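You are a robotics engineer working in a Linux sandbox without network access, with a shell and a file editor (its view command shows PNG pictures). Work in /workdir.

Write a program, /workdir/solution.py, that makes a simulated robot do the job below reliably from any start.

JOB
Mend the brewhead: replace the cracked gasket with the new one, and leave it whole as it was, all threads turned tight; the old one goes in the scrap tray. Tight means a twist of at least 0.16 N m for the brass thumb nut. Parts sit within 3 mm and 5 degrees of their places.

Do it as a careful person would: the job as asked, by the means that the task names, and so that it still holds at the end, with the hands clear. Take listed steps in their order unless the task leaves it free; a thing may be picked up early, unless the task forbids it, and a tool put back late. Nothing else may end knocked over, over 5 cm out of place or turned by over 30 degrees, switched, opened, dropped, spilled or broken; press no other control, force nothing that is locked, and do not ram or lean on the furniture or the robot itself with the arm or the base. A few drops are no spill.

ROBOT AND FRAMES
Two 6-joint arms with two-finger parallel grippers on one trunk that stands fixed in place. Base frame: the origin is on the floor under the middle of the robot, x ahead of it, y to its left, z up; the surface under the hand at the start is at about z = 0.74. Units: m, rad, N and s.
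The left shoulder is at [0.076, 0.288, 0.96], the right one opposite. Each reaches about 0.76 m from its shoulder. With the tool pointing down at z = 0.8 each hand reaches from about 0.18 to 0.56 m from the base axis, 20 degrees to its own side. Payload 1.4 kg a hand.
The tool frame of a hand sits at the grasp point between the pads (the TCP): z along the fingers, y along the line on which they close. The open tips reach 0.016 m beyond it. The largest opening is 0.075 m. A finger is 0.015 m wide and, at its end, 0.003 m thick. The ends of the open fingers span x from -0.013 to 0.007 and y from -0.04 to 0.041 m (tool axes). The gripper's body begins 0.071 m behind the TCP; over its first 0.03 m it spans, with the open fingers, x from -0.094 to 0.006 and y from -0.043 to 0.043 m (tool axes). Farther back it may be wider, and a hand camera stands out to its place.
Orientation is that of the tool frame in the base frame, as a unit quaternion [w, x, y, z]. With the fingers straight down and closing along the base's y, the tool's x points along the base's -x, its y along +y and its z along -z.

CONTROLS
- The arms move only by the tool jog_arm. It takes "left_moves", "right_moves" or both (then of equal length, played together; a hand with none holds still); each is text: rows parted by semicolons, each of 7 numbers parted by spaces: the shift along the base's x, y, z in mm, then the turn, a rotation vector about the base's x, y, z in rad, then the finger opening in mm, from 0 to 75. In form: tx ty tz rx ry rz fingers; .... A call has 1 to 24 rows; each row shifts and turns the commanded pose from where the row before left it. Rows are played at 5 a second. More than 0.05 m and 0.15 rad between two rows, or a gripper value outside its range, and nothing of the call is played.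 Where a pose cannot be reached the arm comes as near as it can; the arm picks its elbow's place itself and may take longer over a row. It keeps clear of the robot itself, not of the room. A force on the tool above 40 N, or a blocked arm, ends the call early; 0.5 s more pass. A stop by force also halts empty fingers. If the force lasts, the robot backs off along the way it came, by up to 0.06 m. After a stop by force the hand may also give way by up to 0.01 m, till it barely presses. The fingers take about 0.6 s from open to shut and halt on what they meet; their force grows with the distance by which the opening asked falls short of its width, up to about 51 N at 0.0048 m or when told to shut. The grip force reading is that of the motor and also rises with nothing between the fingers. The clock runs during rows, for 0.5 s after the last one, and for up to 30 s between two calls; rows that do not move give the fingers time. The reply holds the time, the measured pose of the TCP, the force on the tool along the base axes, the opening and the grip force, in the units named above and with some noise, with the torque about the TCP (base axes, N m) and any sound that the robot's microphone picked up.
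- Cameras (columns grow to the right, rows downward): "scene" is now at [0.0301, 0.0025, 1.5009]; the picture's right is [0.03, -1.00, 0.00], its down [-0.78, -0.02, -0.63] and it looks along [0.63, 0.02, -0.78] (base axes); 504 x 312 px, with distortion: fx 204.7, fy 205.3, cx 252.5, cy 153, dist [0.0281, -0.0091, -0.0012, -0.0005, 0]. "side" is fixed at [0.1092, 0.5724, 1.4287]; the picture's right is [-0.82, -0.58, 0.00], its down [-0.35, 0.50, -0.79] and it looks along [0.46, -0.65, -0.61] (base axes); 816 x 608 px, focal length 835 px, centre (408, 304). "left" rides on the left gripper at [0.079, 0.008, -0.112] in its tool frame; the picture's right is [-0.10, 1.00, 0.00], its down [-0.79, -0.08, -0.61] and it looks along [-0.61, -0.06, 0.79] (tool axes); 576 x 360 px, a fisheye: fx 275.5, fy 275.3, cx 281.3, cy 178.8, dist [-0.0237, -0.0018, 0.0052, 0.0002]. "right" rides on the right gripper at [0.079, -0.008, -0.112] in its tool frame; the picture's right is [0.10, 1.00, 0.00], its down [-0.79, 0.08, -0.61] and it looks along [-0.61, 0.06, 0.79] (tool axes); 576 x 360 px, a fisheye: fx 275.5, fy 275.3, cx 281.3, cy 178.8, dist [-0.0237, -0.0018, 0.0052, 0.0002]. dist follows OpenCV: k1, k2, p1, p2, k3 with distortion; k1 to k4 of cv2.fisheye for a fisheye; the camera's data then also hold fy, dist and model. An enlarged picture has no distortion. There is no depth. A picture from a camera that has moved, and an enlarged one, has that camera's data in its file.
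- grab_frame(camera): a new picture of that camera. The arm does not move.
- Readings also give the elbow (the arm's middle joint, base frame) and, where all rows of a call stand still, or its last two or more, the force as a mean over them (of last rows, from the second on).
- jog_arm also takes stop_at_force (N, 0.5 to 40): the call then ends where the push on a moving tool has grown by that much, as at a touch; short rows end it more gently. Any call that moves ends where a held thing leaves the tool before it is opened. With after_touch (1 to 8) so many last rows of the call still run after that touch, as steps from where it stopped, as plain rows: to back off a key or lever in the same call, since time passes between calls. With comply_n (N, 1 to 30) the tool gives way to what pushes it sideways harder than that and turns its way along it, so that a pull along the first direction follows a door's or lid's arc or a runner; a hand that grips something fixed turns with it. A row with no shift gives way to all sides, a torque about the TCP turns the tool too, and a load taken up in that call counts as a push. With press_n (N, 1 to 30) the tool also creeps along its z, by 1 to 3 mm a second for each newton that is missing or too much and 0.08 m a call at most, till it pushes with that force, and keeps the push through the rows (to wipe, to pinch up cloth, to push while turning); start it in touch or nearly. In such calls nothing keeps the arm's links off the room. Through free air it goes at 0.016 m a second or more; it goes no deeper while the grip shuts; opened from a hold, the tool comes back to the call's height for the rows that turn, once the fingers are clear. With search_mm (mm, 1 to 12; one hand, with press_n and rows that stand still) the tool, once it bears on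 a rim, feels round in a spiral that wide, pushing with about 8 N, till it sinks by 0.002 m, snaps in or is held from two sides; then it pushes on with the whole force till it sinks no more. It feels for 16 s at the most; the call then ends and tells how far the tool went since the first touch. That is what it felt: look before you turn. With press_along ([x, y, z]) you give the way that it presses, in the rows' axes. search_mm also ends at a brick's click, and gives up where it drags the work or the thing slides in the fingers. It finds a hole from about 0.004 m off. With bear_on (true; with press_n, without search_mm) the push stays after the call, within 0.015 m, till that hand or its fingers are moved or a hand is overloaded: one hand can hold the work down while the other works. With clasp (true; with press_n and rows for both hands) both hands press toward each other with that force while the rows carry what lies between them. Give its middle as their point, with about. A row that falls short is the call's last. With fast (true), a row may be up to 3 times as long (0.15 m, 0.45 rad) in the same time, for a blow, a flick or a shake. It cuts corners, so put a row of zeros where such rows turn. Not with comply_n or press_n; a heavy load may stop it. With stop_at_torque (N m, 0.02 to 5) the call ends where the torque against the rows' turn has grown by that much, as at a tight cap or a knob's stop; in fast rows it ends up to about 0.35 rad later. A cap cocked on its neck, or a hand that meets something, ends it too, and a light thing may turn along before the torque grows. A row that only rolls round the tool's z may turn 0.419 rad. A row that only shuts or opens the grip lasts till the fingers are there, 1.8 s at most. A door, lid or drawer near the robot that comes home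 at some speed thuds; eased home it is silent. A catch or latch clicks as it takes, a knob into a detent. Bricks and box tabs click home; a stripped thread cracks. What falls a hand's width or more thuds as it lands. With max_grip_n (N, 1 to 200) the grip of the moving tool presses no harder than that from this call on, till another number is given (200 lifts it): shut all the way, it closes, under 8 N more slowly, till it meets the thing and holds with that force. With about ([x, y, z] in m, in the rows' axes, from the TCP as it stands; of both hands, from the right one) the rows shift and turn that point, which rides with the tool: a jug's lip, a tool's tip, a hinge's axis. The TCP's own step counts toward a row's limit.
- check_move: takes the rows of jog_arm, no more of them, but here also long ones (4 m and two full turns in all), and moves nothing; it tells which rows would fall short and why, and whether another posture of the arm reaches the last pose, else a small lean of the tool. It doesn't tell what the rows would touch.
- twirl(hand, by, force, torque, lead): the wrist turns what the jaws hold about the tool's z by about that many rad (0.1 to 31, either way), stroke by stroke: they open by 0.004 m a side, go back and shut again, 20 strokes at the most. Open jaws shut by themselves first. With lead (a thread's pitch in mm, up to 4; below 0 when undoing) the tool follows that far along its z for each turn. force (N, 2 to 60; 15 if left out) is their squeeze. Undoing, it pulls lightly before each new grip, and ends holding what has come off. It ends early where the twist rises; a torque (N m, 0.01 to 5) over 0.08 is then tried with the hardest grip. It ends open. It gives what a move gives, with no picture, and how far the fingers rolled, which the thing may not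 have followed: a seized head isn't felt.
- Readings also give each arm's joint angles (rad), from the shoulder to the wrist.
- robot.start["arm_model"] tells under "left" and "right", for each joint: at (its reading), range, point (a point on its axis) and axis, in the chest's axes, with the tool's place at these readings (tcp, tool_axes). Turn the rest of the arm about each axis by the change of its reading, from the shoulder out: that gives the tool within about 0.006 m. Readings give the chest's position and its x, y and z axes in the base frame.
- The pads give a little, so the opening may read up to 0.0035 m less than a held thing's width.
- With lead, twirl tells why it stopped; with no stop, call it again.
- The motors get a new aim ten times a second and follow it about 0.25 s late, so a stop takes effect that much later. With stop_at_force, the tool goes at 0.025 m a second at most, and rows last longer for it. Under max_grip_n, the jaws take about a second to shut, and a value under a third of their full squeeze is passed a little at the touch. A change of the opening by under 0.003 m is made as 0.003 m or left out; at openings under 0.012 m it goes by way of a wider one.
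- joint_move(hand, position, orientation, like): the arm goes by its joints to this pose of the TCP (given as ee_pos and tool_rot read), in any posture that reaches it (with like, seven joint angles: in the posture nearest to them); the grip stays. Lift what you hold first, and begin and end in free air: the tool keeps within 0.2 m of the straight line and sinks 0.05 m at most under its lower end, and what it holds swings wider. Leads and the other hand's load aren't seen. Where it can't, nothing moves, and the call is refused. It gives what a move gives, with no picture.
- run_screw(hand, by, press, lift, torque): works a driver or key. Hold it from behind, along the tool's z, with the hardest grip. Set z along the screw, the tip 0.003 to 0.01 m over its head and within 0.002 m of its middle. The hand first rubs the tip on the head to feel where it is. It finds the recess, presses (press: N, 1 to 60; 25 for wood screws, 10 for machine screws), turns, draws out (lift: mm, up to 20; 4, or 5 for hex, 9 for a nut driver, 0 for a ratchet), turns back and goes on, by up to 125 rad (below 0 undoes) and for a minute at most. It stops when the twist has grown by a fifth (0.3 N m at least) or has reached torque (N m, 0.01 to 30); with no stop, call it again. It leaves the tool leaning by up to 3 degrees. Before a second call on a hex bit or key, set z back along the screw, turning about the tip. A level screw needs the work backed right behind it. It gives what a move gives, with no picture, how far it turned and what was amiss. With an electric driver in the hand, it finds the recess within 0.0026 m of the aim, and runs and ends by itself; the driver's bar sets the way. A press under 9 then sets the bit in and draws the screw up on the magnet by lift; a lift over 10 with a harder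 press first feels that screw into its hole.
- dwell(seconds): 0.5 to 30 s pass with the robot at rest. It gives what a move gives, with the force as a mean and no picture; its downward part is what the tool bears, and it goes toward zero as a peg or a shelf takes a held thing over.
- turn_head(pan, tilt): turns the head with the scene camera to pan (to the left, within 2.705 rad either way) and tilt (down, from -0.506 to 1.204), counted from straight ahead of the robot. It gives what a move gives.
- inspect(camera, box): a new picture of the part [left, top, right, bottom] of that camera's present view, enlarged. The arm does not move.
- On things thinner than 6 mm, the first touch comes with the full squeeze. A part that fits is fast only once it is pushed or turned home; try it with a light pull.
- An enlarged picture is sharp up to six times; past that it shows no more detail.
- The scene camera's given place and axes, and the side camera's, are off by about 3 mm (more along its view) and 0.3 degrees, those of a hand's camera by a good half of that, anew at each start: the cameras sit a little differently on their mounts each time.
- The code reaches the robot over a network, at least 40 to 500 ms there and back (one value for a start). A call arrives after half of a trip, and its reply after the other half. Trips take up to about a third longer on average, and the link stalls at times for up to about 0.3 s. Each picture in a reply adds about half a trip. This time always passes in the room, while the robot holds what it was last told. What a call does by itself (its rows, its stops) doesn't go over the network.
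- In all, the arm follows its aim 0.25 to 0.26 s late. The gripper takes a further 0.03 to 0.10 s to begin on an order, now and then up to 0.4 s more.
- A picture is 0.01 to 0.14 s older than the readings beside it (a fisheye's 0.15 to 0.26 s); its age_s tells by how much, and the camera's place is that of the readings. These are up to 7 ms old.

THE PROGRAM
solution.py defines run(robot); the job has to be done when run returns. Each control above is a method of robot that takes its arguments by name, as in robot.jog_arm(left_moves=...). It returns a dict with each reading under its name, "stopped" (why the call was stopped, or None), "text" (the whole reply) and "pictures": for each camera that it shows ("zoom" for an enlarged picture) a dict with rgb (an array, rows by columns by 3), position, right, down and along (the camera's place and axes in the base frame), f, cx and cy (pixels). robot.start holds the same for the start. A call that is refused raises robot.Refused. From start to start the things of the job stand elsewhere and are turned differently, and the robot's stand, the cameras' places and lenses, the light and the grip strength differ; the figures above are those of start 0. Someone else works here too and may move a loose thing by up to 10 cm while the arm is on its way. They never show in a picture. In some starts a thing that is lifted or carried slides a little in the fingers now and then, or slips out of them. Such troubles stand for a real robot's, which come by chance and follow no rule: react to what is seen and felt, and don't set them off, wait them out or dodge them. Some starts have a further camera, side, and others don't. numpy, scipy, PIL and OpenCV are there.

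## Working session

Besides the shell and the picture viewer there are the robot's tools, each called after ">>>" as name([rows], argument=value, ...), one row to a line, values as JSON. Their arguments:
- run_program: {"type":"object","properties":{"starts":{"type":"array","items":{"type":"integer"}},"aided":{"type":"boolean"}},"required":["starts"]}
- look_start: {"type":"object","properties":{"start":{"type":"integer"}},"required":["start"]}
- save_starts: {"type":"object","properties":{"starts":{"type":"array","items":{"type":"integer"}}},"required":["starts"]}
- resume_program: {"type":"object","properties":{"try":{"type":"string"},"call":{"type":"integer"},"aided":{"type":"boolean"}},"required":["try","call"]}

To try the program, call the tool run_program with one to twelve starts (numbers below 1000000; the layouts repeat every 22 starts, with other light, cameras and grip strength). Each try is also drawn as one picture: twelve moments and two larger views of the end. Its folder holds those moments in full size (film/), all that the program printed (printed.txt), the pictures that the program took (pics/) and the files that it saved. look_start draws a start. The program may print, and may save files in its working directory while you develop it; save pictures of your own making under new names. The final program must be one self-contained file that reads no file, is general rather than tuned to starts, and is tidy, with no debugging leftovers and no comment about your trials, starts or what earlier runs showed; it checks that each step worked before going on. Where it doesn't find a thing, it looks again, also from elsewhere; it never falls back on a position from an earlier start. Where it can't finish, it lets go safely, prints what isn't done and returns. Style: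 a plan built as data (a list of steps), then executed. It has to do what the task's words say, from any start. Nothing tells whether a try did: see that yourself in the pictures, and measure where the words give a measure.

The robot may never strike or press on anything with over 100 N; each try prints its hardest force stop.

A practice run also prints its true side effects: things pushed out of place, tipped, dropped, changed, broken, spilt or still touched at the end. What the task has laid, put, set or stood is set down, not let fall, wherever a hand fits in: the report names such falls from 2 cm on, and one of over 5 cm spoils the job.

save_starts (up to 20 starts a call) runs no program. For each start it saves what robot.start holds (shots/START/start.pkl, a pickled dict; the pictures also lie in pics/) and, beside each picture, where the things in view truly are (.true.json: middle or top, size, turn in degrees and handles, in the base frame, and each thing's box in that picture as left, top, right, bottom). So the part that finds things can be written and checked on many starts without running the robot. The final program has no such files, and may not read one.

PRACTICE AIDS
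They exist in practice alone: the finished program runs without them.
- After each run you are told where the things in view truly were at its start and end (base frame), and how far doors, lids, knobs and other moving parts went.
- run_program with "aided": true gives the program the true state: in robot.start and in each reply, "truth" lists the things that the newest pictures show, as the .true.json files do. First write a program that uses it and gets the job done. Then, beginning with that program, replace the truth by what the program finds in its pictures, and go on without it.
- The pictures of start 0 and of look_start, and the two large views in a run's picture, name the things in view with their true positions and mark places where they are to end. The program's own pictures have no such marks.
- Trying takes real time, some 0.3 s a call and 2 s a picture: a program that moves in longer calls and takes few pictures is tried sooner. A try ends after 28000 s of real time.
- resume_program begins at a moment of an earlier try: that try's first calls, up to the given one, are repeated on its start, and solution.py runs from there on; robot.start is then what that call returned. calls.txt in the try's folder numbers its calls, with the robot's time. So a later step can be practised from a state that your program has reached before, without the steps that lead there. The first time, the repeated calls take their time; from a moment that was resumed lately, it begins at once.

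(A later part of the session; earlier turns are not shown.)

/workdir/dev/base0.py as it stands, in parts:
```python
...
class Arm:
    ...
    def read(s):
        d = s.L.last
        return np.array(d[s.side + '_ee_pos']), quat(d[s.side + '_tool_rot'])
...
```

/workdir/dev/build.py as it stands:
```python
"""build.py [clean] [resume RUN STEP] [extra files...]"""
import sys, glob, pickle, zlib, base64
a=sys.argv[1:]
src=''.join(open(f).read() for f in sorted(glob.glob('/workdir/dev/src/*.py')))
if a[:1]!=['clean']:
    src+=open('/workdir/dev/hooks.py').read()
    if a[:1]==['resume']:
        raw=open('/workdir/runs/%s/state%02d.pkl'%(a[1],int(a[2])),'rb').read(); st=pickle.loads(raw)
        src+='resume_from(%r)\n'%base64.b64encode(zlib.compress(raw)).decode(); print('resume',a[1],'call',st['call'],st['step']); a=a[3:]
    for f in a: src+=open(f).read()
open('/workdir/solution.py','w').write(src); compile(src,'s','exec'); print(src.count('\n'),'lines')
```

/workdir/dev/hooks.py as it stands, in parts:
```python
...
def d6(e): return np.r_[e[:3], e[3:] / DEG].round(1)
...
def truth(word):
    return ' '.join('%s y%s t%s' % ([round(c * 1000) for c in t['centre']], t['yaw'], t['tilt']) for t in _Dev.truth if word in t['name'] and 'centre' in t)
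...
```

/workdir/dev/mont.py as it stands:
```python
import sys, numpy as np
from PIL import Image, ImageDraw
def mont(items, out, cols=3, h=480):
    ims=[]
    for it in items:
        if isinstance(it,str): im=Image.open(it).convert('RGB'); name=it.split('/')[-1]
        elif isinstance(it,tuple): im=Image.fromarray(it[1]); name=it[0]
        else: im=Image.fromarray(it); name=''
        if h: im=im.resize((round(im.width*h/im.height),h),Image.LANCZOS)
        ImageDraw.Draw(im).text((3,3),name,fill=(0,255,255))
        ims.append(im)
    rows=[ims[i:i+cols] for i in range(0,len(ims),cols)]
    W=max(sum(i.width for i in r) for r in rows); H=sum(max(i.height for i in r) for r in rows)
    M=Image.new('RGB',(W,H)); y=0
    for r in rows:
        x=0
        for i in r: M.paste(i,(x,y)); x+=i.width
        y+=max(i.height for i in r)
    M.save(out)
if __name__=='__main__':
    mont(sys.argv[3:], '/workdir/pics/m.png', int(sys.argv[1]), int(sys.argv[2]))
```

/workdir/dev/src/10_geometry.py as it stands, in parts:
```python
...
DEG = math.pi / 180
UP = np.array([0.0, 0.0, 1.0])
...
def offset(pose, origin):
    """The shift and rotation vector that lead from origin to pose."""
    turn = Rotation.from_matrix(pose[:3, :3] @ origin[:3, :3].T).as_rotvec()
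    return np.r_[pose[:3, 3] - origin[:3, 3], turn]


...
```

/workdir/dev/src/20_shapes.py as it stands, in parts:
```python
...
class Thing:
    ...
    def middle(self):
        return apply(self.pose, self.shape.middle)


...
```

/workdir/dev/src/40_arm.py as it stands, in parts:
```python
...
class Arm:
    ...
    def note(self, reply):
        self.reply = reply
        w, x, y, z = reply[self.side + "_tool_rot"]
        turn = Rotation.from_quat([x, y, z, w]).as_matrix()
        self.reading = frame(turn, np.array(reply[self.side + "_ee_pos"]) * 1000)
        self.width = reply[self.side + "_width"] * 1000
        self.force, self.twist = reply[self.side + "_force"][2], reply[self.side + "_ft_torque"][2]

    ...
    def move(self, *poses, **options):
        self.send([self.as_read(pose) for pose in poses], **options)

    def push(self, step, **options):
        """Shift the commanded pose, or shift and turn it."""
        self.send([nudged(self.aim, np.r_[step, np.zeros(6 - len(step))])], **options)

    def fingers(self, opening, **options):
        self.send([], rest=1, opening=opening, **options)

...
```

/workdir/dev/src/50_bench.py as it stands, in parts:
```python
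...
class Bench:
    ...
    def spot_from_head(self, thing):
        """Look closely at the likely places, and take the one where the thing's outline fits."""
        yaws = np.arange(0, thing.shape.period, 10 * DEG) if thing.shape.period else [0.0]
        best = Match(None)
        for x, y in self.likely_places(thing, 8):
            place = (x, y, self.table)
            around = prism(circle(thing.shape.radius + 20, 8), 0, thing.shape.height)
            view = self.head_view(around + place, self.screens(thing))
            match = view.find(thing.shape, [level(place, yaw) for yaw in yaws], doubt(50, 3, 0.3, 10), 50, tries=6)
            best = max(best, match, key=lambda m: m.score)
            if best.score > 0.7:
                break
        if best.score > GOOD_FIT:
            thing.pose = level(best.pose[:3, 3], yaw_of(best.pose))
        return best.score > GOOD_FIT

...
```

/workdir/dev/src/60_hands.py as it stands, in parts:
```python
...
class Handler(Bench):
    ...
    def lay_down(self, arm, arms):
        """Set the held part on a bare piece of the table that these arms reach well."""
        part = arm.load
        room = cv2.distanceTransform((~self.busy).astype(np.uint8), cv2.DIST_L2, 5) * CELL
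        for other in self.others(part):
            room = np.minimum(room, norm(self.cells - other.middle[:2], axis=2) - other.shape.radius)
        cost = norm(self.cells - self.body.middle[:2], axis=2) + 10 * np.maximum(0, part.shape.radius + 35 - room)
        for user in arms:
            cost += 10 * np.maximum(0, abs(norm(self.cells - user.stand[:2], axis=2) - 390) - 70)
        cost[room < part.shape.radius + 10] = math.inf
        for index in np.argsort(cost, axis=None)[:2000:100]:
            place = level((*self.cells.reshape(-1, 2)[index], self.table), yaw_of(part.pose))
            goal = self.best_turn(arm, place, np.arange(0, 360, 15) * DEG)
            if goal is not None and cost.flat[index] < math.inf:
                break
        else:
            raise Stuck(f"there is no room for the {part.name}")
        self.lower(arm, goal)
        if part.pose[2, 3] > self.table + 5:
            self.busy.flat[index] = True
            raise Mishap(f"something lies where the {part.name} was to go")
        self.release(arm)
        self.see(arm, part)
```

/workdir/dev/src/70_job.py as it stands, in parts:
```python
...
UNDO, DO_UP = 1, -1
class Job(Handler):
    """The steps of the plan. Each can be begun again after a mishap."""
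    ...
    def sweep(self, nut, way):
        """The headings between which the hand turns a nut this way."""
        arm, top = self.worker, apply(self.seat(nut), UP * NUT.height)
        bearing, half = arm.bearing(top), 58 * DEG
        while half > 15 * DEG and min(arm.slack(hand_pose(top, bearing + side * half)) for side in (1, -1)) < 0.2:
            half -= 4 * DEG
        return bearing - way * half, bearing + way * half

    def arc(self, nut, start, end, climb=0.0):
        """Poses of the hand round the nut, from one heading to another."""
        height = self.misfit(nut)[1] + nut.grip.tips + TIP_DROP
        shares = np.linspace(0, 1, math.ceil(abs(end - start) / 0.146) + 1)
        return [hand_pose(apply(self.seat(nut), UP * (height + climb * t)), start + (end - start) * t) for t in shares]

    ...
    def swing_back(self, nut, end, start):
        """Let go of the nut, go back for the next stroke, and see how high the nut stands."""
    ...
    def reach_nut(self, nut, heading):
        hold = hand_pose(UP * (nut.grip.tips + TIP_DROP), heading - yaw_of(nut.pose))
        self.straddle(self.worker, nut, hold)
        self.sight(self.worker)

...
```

>>> run_program(starts=[0,2,3,5,7,8], aided=true)

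```text
start 0: the program ran to its end; ended at 155 s after 132 calls; force stops 0; side effects: none; picture: runs/009_start0/film.png
truly, at the start (base frame, m): new gasket middle [0.496, -0.061, 0.746], turned -95.0 degrees; shower screen middle [0.55, 0.13, 0.807], turned -90.0 degrees; black clamp plate middle [0.55, 0.13, 0.81], turned -90.0 degrees; brass thumb nut middle [0.55, 0.176, 0.824], turned -90.0 degrees; brass thumb nut middle [0.55, 0.084, 0.824], turned -90.0 degrees; cracked gasket middle [0.55, 0.13, 0.796], turned -90.0 degrees; scrap tray top [0.55, -0.19, 0.744], turned -90.0 degrees; scrap tray middle [0.55, -0.19, 0.752], turned -90.0 degrees
truly, at the end (base frame, m): new gasket middle [0.416, 0.221, 0.746], turned -103.0 degrees; shower screen middle [0.55, 0.13, 0.807], turned -90.0 degrees; black clamp plate middle [0.55, 0.13, 0.81], turned -90.0 degrees; brass thumb nut middle [0.55, 0.176, 0.824], turned -90.0 degrees; brass thumb nut middle [0.55, 0.084, 0.824], turned -90.0 degrees; cracked gasket middle [0.55, 0.13, 0.796], turned -90.0 degrees; scrap tray top [0.55, -0.19, 0.744], turned -90.0 degrees; leaflet middle [0.715, 0.119, 0.873], turned -92.0 degrees; scrap tray middle [0.55, -0.19, 0.752], turned -90.0 degrees
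The brewhead is mended.

start 2: the program ran to its end; ended at 207 s after 139 calls; force stops 0; side effects: none; picture: runs/009_start2/film.png
truly, at the start (base frame, m): new gasket middle [0.477, -0.054, 0.746], turned -84.0 degrees; shower screen middle [0.55, 0.13, 0.807], turned -90.0 degrees; black clamp plate middle [0.55, 0.13, 0.81], turned -90.0 degrees; brass thumb nut middle [0.55, 0.176, 0.824], turned -90.0 degrees; brass thumb nut middle [0.55, 0.084, 0.824], turned -90.0 degrees; cracked gasket middle [0.55, 0.13, 0.796], turned -90.0 degrees; scrap tray top [0.55, -0.19, 0.744], turned -90.0 degrees; scrap tray middle [0.55, -0.19, 0.752], turned -90.0 degrees
truly, at the end (base frame, m): new gasket middle [0.519, 0.289, 0.746], turned -90.0 degrees; shower screen middle [0.55, 0.13, 0.807], turned -90.0 degrees; black clamp plate middle [0.55, 0.13, 0.81], turned -90.0 degrees; brass thumb nut middle [0.55, 0.176, 0.824], turned -90.0 degrees; brass thumb nut middle [0.55, 0.084, 0.824], turned -90.0 degrees; cracked gasket middle [0.55, 0.13, 0.796], turned -90.0 degrees; scrap tray top [0.55, -0.19, 0.744], turned -90.0 degrees; scrap tray middle [0.55, -0.19, 0.752], turned -90.0 degrees; leaflet middle [0.79, 0.04, 0.873], turned -89.0 degrees
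The brewhead is mended.

start 3: the program ran to its end; ended at 172 s after 139 calls; force stops 0; side effects: none; picture: runs/009_start3/film.png
truly, at the start (base frame, m): new gasket middle [0.457, -0.047, 0.746], turned -113.0 degrees; shower screen middle [0.55, 0.13, 0.807], turned -90.0 degrees; black clamp plate middle [0.55, 0.13, 0.81], turned -90.0 degrees; brass thumb nut middle [0.55, 0.176, 0.824], turned -90.0 degrees; brass thumb nut middle [0.55, 0.084, 0.824], turned -90.0 degrees; cracked gasket middle [0.55, 0.13, 0.796], turned -90.0 degrees; scrap tray top [0.55, -0.19, 0.744], turned -90.0 degrees; scrap tray middle [0.55, -0.19, 0.752], turned -90.0 degrees
truly, at the end (base frame, m): new gasket middle [0.415, 0.047, 0.746], turned -114.0 degrees; shower screen middle [0.55, 0.13, 0.807], turned -90.0 degrees; black clamp plate middle [0.55, 0.13, 0.81], turned -90.0 degrees; brass thumb nut middle [0.55, 0.176, 0.824], turned -90.0 degrees; brass thumb nut middle [0.55, 0.084, 0.824], turned -90.0 degrees; cracked gasket middle [0.55, 0.13, 0.796], turned -90.0 degrees; scrap tray top [0.55, -0.19, 0.744], turned -90.0 degrees; scrap tray middle [0.55, -0.19, 0.752], turned -90.0 degrees; leaflet middle [0.792, 0.211, 0.873], turned -94.0 degrees
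The brewhead is mended.

start 5: the program ran to its end; ended at 145 s after 124 calls; force stops 0; side effects: none; picture: runs/009_start5/film.png
truly, at the start (base frame, m): new gasket middle [0.484, -0.087, 0.746], turned -85.0 degrees; shower screen middle [0.55, 0.13, 0.807], turned -90.0 degrees; black clamp plate middle [0.55, 0.13, 0.81], turned -90.0 degrees; brass thumb nut middle [0.55, 0.176, 0.824], turned -90.0 degrees; brass thumb nut middle [0.55, 0.084, 0.824], turned -90.0 degrees; cracked gasket middle [0.55, 0.13, 0.796], turned -90.0 degrees; scrap tray top [0.55, -0.19, 0.744], turned -90.0 degrees; scrap tray middle [0.55, -0.19, 0.752], turned -90.0 degrees
truly, at the end (base frame, m): new gasket middle [0.391, 0.16, 0.746], turned -76.0 degrees; shower screen middle [0.55, 0.13, 0.807], turned -90.0 degrees; black clamp plate middle [0.55, 0.13, 0.81], turned -90.0 degrees; brass thumb nut middle [0.55, 0.176, 0.824], turned -90.0 degrees; brass thumb nut middle [0.55, 0.084, 0.824], turned -90.0 degrees; cracked gasket middle [0.55, 0.13, 0.796], turned -90.0 degrees; scrap tray top [0.55, -0.19, 0.744], turned -90.0 degrees; scrap tray middle [0.55, -0.19, 0.752], turned -90.0 degrees; leaflet middle [0.738, 0.222, 0.873], turned -79.0 degrees
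The brewhead is mended.

start 7: the program ran to its end; ended at 157 s after 129 calls; force stops 0; side effects: none; picture: runs/009_start7/film.png
truly, at the start (base frame, m): new gasket middle [0.453, -0.023, 0.746], turned -98.0 degrees; shower screen middle [0.55, 0.13, 0.807], turned -90.0 degrees; black clamp plate middle [0.55, 0.13, 0.81], turned -90.0 degrees; brass thumb nut middle [0.55, 0.176, 0.824], turned -90.0 degrees; brass thumb nut middle [0.55, 0.084, 0.824], turned -90.0 degrees; cracked gasket middle [0.55, 0.13, 0.796], turned -90.0 degrees; scrap tray top [0.55, -0.19, 0.744], turned -90.0 degrees; scrap tray middle [0.55, -0.19, 0.752], turned -90.0 degrees
truly, at the end (base frame, m): new gasket middle [0.399, 0.083, 0.746], turned -96.0 degrees; shower screen middle [0.55, 0.13, 0.807], turned -90.0 degrees; black clamp plate middle [0.55, 0.13, 0.81], turned -90.0 degrees; brass thumb nut middle [0.55, 0.176, 0.824], turned -90.0 degrees; brass thumb nut middle [0.55, 0.084, 0.824], turned -90.0 degrees; cracked gasket middle [0.55, 0.13, 0.796], turned -90.0 degrees; scrap tray top [0.55, -0.189, 0.744], turned -90.0 degrees; scrap tray middle [0.55, -0.189, 0.752], turned -90.0 degrees; leaflet middle [0.766, 0.05, 0.873], turned -97.0 degrees
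The brewhead is mended.

start 8: the program ran to its end; ended at 159 s after 130 calls; force stops 0; side effects: none; picture: runs/009_start8/film.png
truly, at the start (base frame, m): new gasket middle [0.459, -0.066, 0.746], turned -76.0 degrees; shower screen middle [0.55, 0.13, 0.807], turned -90.0 degrees; black clamp plate middle [0.55, 0.13, 0.81], turned -90.0 degrees; brass thumb nut middle [0.55, 0.176, 0.824], turned -90.0 degrees; brass thumb nut middle [0.55, 0.084, 0.824], turned -90.0 degrees; cracked gasket middle [0.55, 0.13, 0.796], turned -90.0 degrees; scrap tray top [0.55, -0.19, 0.744], turned -90.0 degrees; scrap tray middle [0.55, -0.19, 0.752], turned -90.0 degrees
truly, at the end (base frame, m): new gasket middle [0.392, 0.121, 0.746], turned -77.0 degrees; shower screen middle [0.55, 0.13, 0.807], turned -90.0 degrees; black clamp plate middle [0.55, 0.13, 0.81], turned -90.0 degrees; brass thumb nut middle [0.55, 0.176, 0.824], turned -90.0 degrees; brass thumb nut middle [0.55, 0.084, 0.824], turned -90.0 degrees; cracked gasket middle [0.55, 0.13, 0.796], turned -90.0 degrees; scrap tray top [0.55, -0.19, 0.744], turned -90.0 degrees; scrap tray middle [0.55, -0.19, 0.752], turned -90.0 degrees; leaflet middle [0.795, 0.135, 0.873], turned -91.0 degrees
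The brewhead is mended.
```

```bash
cd /workdir && wc -l dev/src/* && sed 's/ sd .*\]//; s/  */ /g' runs/009_start8/notes.txt | cut -c1-150; for s in 0 2 3 5 7; do echo $s; grep -h "spot_from\|fingertips" runs/009_start$s/notes.txt | cut -c1-110;  grep -o "_[A-Z]* score ...." runs/009_start$s/notes.txt | sed 's/_\(.\)[A-Z]* score 0./\1/' | tr '\n' ' '; done; python3 dev/mont.py 6 0 runs/009_start*/map*.png
```

```text
  106 dev/src/10_geometry.py
  223 dev/src/20_shapes.py
  151 dev/src/30_pictures.py
  221 dev/src/40_arm.py
  125 dev/src/50_bench.py
  176 dev/src/60_hands.py
  211 dev/src/70_job.py
 1213 total
[0 0s] ==== STEP 0 find the brewhead, the new gasket and the tray
[7 9s] find f0007_001_BODY score 0.71 moved [ 8.9 -0.9 -2.1 0.1 -0. -0.4] 0.2s
[7 9s] spot_from_head True brewhead [543.9 131.1 782.3] y-0 t0.0 | 
[8 9s] find f0008_002_GASKET score 0.97 moved [ 5.7 -0.4 -2.2 0. -0. -0. ] 0.2s
[8 9s] spot_from_head True new gasket [461.2 -65.2 743.3] y0 t0.0 | [459, -66, 746] y-76.0 t0
[9 9s] find f0009_003_TRAY score 0.82 moved [ 3.9 -5.4 -5. 0. 0.2 -0.3] 0.2s
[9 9s] spot_from_head True scrap tray [ 553.3 -189.5 747.2] y0 t0.0 | [550, -190, 752] y-90.0 t0
[9 9s] ==== STEP 1 gauge the arms on the brewhead
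[10 9s] find_own_fingertips True [ 1.29 1.29 -1.77]
[13 18s] find f0013_004_BODY score 0.78 moved [ 8.6 14. 16.7 2.6 -1.4 -0.4] 0.3s
[15 21s] find f0015_005_BODY score 0.71 moved [ 1.2 -1.4 0.1 -0.2 -0.2 -0.2] 0.3s
[17 25s] find f0017_006_BODY score 0.86 moved [ 1.1 -1.8 0. 0.1 0.1 -0.2] 0.2s
[20 32s] find_own_fingertips True [ 1.13 0.2 -0.98]
[22 37s] find f0022_007_BODY score 0.78 moved [ 22. -17.7 22.1 -1. -6.4 -1.5] 0.3s
[24 40s] find f0024_008_BODY score 0.93 moved [ 0.6 1.5 -0.2 -0.2 -0.1 0.2] 0.3s
[26 44s] find f0026_009_BODY score 0.91 moved [0.6 1.3 0.7 0.1 0. 0. ] 0.2s
[26 44s] ==== STEP 2 x
[26 44s] best_grasp right new gasket 31
[27 49s] best_grasp right new gasket 31
[29 55s] find f0029_010_BODY score 0.80 moved [-1.4 -2.4 0.1 0.1 -0. 0. ] 0.2s
[30 55s] find f0030_011_GASKET score 0.99 moved [-0.7 1.1 1.8 0. -0.2 0. ] 0.1s
[30 55s] see True new gasket [460.5 -64.1 745.1] y0 t0.0 | [459, -66, 746] y-76.0 t0
[33 58s] trim [-1. 0. -1.8 0. 0. -0. ]
[39 63s] sink True [-0.2 -0.2 0.4 0.3 -0.4 0. ] pressure 0.0 F 1.3 idle 1.3 trail [ 1.3 -0.4 2.7 0. -0.4 -0.4]
[41 65s] find f0041_012_GASKET score 0.91 moved [ 0.2 0.8 0.7 -0. -0.2 -0. ] 0.1s
[41 65s] check_hold w 8.8 new gasket [460.7 -63.3 745.8] y0 t0.2 | [459, -65, 746] y-75.0 t0
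[43 67s] find f0043_013_GASKET score 0.98 moved [ 0.2 0.4 -0.4 0.1 0.1 -0. ] 0.1s
[43 67s] check_hold w 8.8 new gasket [459.4 -64.9 759.9] y0 t0.6 | [457, -66, 760] y-75.0 t1
[45 71s] find f0045_014_BODY score 0.84 moved [ 4.7 -1.5 -1.7 -0.3 -0. -0.2] 0.2s
[46 71s] find f0046_015_TRAY score 0.94 moved [-2.8 -0.2 4.5 -0.2 0.5 -0.2] 0.1s
[46 71s] see True scrap tray [ 550.5 -189.8 751.7] y-0 t0.0 | [550, -190, 752] y-90.0 t0
[48 74s] find f0048_016_BODY score 0.71 moved [-0.8 0. 0.5 0. -0. -0.1] 0.2s
[49 74s] find f0049_017_GASKET score 1.00 moved [-0. 0.1 0.1 0.1 0. 0. ] 0.1s
[49 74s] check_hold w 8.8 new gasket [ 553.2 -188.1 775.5] y-0 t0.4 | [553, -189, 776] y-76.0 t0
[50 76s] trim [ 0.2 -0.7 0. -0.1 -0.2 -0.1]
[57 82s] sink False [ 1.1 0.4 4.9 0. -0.2 -0.1] pressure 9.25 F 3.6 idle 0.3 trail [-0.1 -0.9 1.1 -0.3 0. -0.2]
[58 82s] find f0058_018_GASKET score 0.96 moved [-0.2 0.4 0.2 -0. 0. -0. ] 0.1s
[58 82s] check_hold w 8.8 new gasket [ 551.5 -189. 749. ] y-0 t0.1 | [552, -191, 750] y-76.0 t0
[62 86s] find f0062_019_GASKET score 0.97 moved [ 2.6 0.6 1.1 -0.1 0. -0. ] 0.1s
[62 86s] see True new gasket [ 554.1 -188.5 750.1] y-0 t0.0 | [554, -190, 750] y-76.0 t0
[62 86s] ==== STEP 3 y
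[62 86s] best_grasp left new gasket None
[62 86s] best_grasp right new gasket 23
[62 86s] best_grasp right new gasket 23
[62 86s] best_grasp right new gasket 23
[64 89s] find f0064_020_BODY score 0.73 moved [-0.8 1.5 0. -0.1 -0.1 0. ] 0.2s
[65 89s] find f0065_021_GASKET score 0.99 moved [ 0.5 -0.3 -0.2 -0. -0.3 0. ] 0.1s
[65 89s] see True new gasket [ 554.6 -188.8 749.9] y-0 t0.0 | [554, -190, 750] y-76.0 t0
[67 91s] trim [-0.2 -0.4 -2.5 -0. 0.1 -0.2]
[74 97s] sink True [-0.9 -1.1 -1.6 0.1 -0.3 -0.2] pressure 0.0 F -0.6 idle -0.6 trail [ 1.3 -1.7 2.1 0.1 -0.1 0. ]
[76 99s] find f0076_022_GASKET score 0.97 moved [-0. 1. -0.2 -0.2 -0.3 -0. ] 0.1s
[76 99s] check_hold w 9.2 new gasket [ 554.5 -187.7 749.7] y-0 t0.4 | [554, -189, 750] y-76.0 t0
[78 101s] find f0078_023_GASKET score 0.97 moved [-0. 0.4 -0.2 0. 0.1 -0. ] 0.1s
[78 101s] check_hold w 9.2 new gasket [ 550.6 -188.1 764.5] y-0 t0.5 | [550, -190, 764] y-76.0 t1
[80 106s] find f0080_024_BODY score 0.84 moved [-1. -1.9 1.4 0. -0. -0. ] 0.2s
[81 106s] find f0081_025_GASKET score 0.89 moved [ 0.5 0.1 -0.1 0.1 0.1 0. ] 0.1s
[81 106s] check_hold w 9.0 new gasket [400. 17.3 769.7] y0 t0.4 | [398, 16, 770] y-75.0 t0
[82 107s] trim [ 1.3 -0.8 -0.4 0.1 0.3 0.2]
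[89 113s] sink False [ 0.3 -0.1 4.1 -0.1 0.2 0.1] pressure 6.13 F 4.0 idle 0.8 trail [ 2.5 -1. 1.9 0.1 0.1 0.3]
[90 113s] find f0090_026_GASKET score 0.97 moved [-0.4 0.2 -0.1 0.1 -0.2 -0. ] 0.1s
[90 113s] check_hold w 9.0 new gasket [397.8 15.9 744.4] y0 t0.0 | [396, 14, 746] y-75.0 t0
[94 117s] find f0094_027_GASKET score 0.97 moved [ 0.1 0.2 1. 0. -0.2 -0. ] 0.1s
[94 117s] see True new gasket [397.9 16.1 745.5] y0 t0.0 | [396, 14, 746] y-75.0 t0
[96 124s] best_grasp left new gasket -40
[99 131s] find f0099_028_BODY score 0.86 moved [-1.6 -4.6 2.6 -0.2 -0.2 -0. ] 0.1s
[100 131s] find f0100_029_GASKET score 0.98 moved [-3.6 -1.9 0.6 -0.3 -0.1 -0. ] 0.2s
[100 131s] see True new gasket [394.3 14.1 746. ] y0 t0.0 | [396, 14, 746] y-75.0 t0
[105 136s] trim [-0.1 0. -1. -0. 0. 0. ]
[112 142s] sink True [-0.4 -0.1 -0.2 -0.2 -0.3 -0. ] pressure 0.0 F 0.3 idle 0.3 trail [ 0.8 -0.5 4.4 -0.3 -0.3 -0.3]
[114 143s] find f0114_030_GASKET score 0.99 moved [ 0.3 -1.1 0.4 0.2 -0.4 0. ] 0.1s
[114 143s] check_hold w 9.2 new gasket [394.6 13. 746.4] y0 t0.5 | [396, 12, 746] y-78.0 t1
[116 146s] find f0116_031_GASKET score 0.97 moved [-0. 0.2 -0.1 -0. 0. 0. ] 0.1s
[116 146s] check_hold w 9.2 new gasket [392.8 15.5 760.4] y-0 t0.7 | [393, 15, 760] y-78.0 t1
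[118 149s] find f0118_032_BODY score 0.83 moved [-0.6 1.3 -0.1 -0.1 -0.2 0.1] 0.2s
[119 149s] find f0119_033_GASKET score 0.95 moved [-0.1 0.1 0. -0. -0. 0. ] 0.1s
[119 149s] check_hold w 9.2 new gasket [390.2 119.5 768.4] y-0 t0.7 | [390, 120, 768] y-77.0 t1
[119 149s] trim [-0.8 -1.4 -1.1 0.5 0.5 0. ]
[125 154s] sink False [ 0.4 0.1 4.6 0.2 -0.1 0. ] pressure 3.2 F 5.3 idle 1.1 trail [ 0.6 0.4 1.1 0.2 -0.1 0.2]
[126 154s] find f0126_034_GASKET score 0.97 moved [-0.2 -0. 0. -0.2 0. -0. ] 0.1s
[126 154s] check_hold w 9.0 new gasket [391.4 120.9 745.2] y-0 t0.1 | [392, 121, 746] y-77.0 t0
[130 158s] find f0130_035_GASKET score 0.99 moved [ 0.3 -0.6 0.7 -0.2 0.1 -0. ] 0.1s
[130 158s] see True new gasket [391.7 120.3 745.8] y-0 t0.0 | [392, 121, 746] y-77.0 t0
0
[9 10s] spot_from_head True brewhead [546.9 127.1 783.1] y-0 t0.0 | 
[11 10s] spot_from_head True new gasket [497.4 -59.9 744.2] y0 t0.0 | [496, -61, 746] y-95.0 t0
[12 10s] spot_from_head True scrap tray [ 553.6 -190.1  747.5] y-180 t0.0 | [550, -190, 752] y-90.0 t0
[13 10s] find_own_fingertips True [ 0.18 -0.18 -1.59]
[23 33s] find_own_fingertips True [ 0.56 -0.64 -1.26]
B34 B38 B71 G39 G98 T83 B78 B73 B76 B84 B89 B90 B80 G99 G97 G92 T90 B76 G97 _GASKET score 1.00 G99 B79 G99 G98 G98 B86 G87 G93 G97 G98 G96 G96 B69 G94 G98 G97 2
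[14 10s] spot_from_head True brewhead [545.5 129.  782. ] y0 t0.0 | 
[15 10s] spot_from_head True new gasket [479.  -53.5 743.9] y-0 t0.0 | [477, -54, 746] y-84.0 t0
[16 10s] spot_from_head True scrap tray [ 553.7 -189.6  747. ] y0 t0.0 | [550, -190, 752] y-90.0 t0
[17 10s] find_own_fingertips True [-1.11  1.09 -0.92]
[27 43s] find_own_fingertips True [-0.23 -2.16  1.44]
B68 B18 B36 B21 B19 B26 B10 B10 G97 T82 B73 B73 B80 B90 B93 B94 B85 G98 G90 G95 B83 T76 B79 G97 G93 G91 B78 G99 G96 G99 B89 G86 G94 G91 B92 G97 G90 G90 B91 G89 G97 G97 3
[14 9s] spot_from_head True brewhead [545.1 124.3 785.6] y0 t0.0 | 
[15 9s] spot_from_head True new gasket [458.1 -46.7 745.4] y-0 t0.0 | [457, -47, 746] y-113.0 t0
[16 9s] spot_from_head True scrap tray [ 553.4 -190.3  748.4] y0 t0.0 | [550, -190, 752] y-90.0 t0
[17 9s] find_own_fingertips True [ 0.35 -0.14 -1.15]
[27 35s] find_own_fingertips True [-0.94 -0.21 -0.24]
B69 B15 B38 B37 B25 B20 B21 B19 G96 T83 B70 B76 B85 B84 B91 B89 B80 G98 G93 G95 B81 T69 B76 G99 G95 G96 B78 G99 _GASKET score 1.00 _GASKET score 1.00 B85 G88 G96 G95 B90 G98 G97 G96 B91 G93 G99 G98 5
[8 10s] spot_from_head True brewhead [541.6 124.7 790.9] y-0 t0.0 | 
[10 10s] spot_from_head True new gasket [485.1 -86.5 745.8] y0 t0.0 | [484, -87, 746] y-85.0 t0
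[11 10s] spot_from_head True scrap tray [ 552.4 -190.4  750.5] y0 t0.0 | [550, -190, 752] y-90.0 t0
[12 10s] find_own_fingertips True [-1.98 -0.18  1.94]
[22 31s] find_own_fingertips True [ 0.42 -1.77  0.39]
B27 B70 G35 G96 T83 B81 B71 B79 B86 B88 B90 B80 G98 G93 G92 T94 B77 G94 G98 G99 B78 G99 G98 G97 B82 G89 G95 G98 G98 G94 G87 B70 G86 G95 G99 7
[8 10s] spot_from_head True brewhead [545.6 135.4 784.4] y0 t0.0 | 
[9 10s] spot_from_head True new gasket [454.3 -22.9 744.3] y-0 t0.0 | [453, -23, 746] y-98.0 t0
[10 10s] spot_from_head True scrap tray [ 553.5 -187.2  746.9] y-0 t0.0 | [550, -190, 752] y-90.0 t0
[11 10s] find_own_fingertips True [-1.92 -0.57  0.57]
[21 32s] find_own_fingertips True [-1.07  0.58 -0.13]
B41 B71 G98 T75 B81 B79 B85 B88 B85 B92 B75 G99 G92 G97 B84 T82 B71 _GASKET score 1.00 G98 G99 B82 G99 G98 G98 B77 G93 G98 G99 B88 G98 G95 G98 B86 G97 G97 G99 
```

View /workdir/pics/m.png

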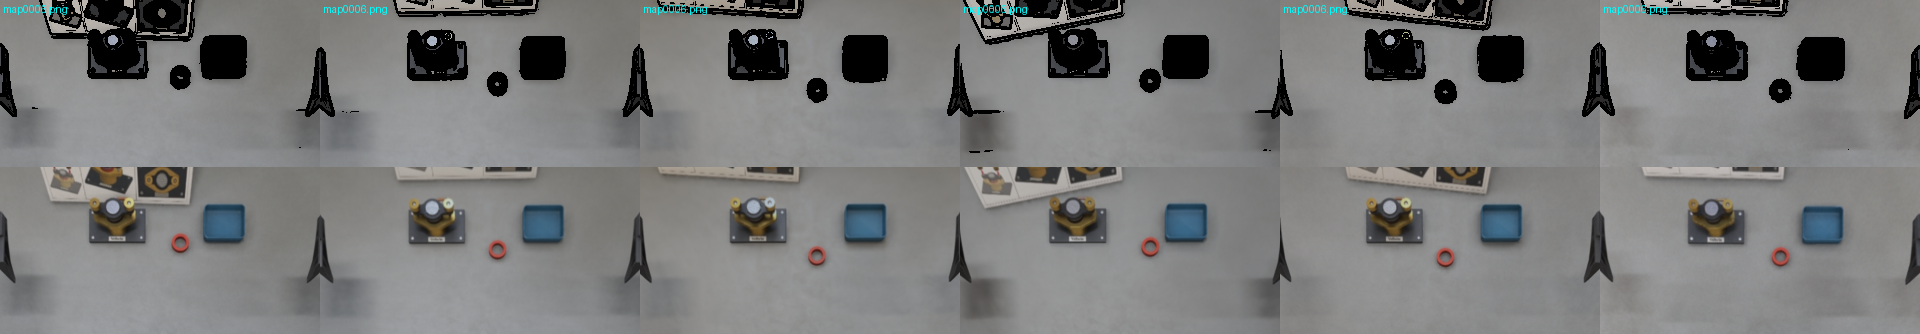

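```bash
cd /workdir && python3 - <<'EOF'
p='dev/src/60_hands.py'; s=open(p).read()
s=s.replace('''        cost = norm(self.cells - self.body.middle[:2], axis=2) + 10 * np.maximum(0, part.shape.radius + 35 - room)
''','''        cost = norm(self.cells - self.body.middle[:2] + (150, 0), axis=2)
        cost += 10 * np.maximum(0, part.shape.radius + 42 - room)
''')
open(p,'w').write(s)
p='dev/src/50_bench.py'; s=open(p).read()
s=s.replace("if best.score > 0.7:","if best.score > 0.65:")
open(p,'w').write(s)
EOF
cat > dev/exp_tight.py <<'EOF'
def tighten(self, nut):
    arm = self.worker
    start, end = self.sweep(nut, DO_UP)
    self.reach_nut(nut, start)
    limit = 0.5 if 'first' in nut.name else 1.5
    for k in range(6):
        arm.fingers(0, max_grip_n=200)
        for h in np.arange(start, end, -5 * DEG)[1:]:
            arm.move(self.arc(nut, h, h)[0])
            note('  tight', k, round((start - h) / DEG), 'lag', d6(offset(arm.reading, arm.aim)), 'T', arm.twist, 'w', arm.width, truth('nut'))
            if abs(arm.twist) > limit: break
        else:
            self.swing_back(nut, end, start); continue
        break
    arm.fingers(46); note('released', truth('nut')); arm.push(UP * 35)
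Job.tighten = tighten
EOF
python3 dev/build.py dev/exp_tight.py
```

```text
1351 lines
```

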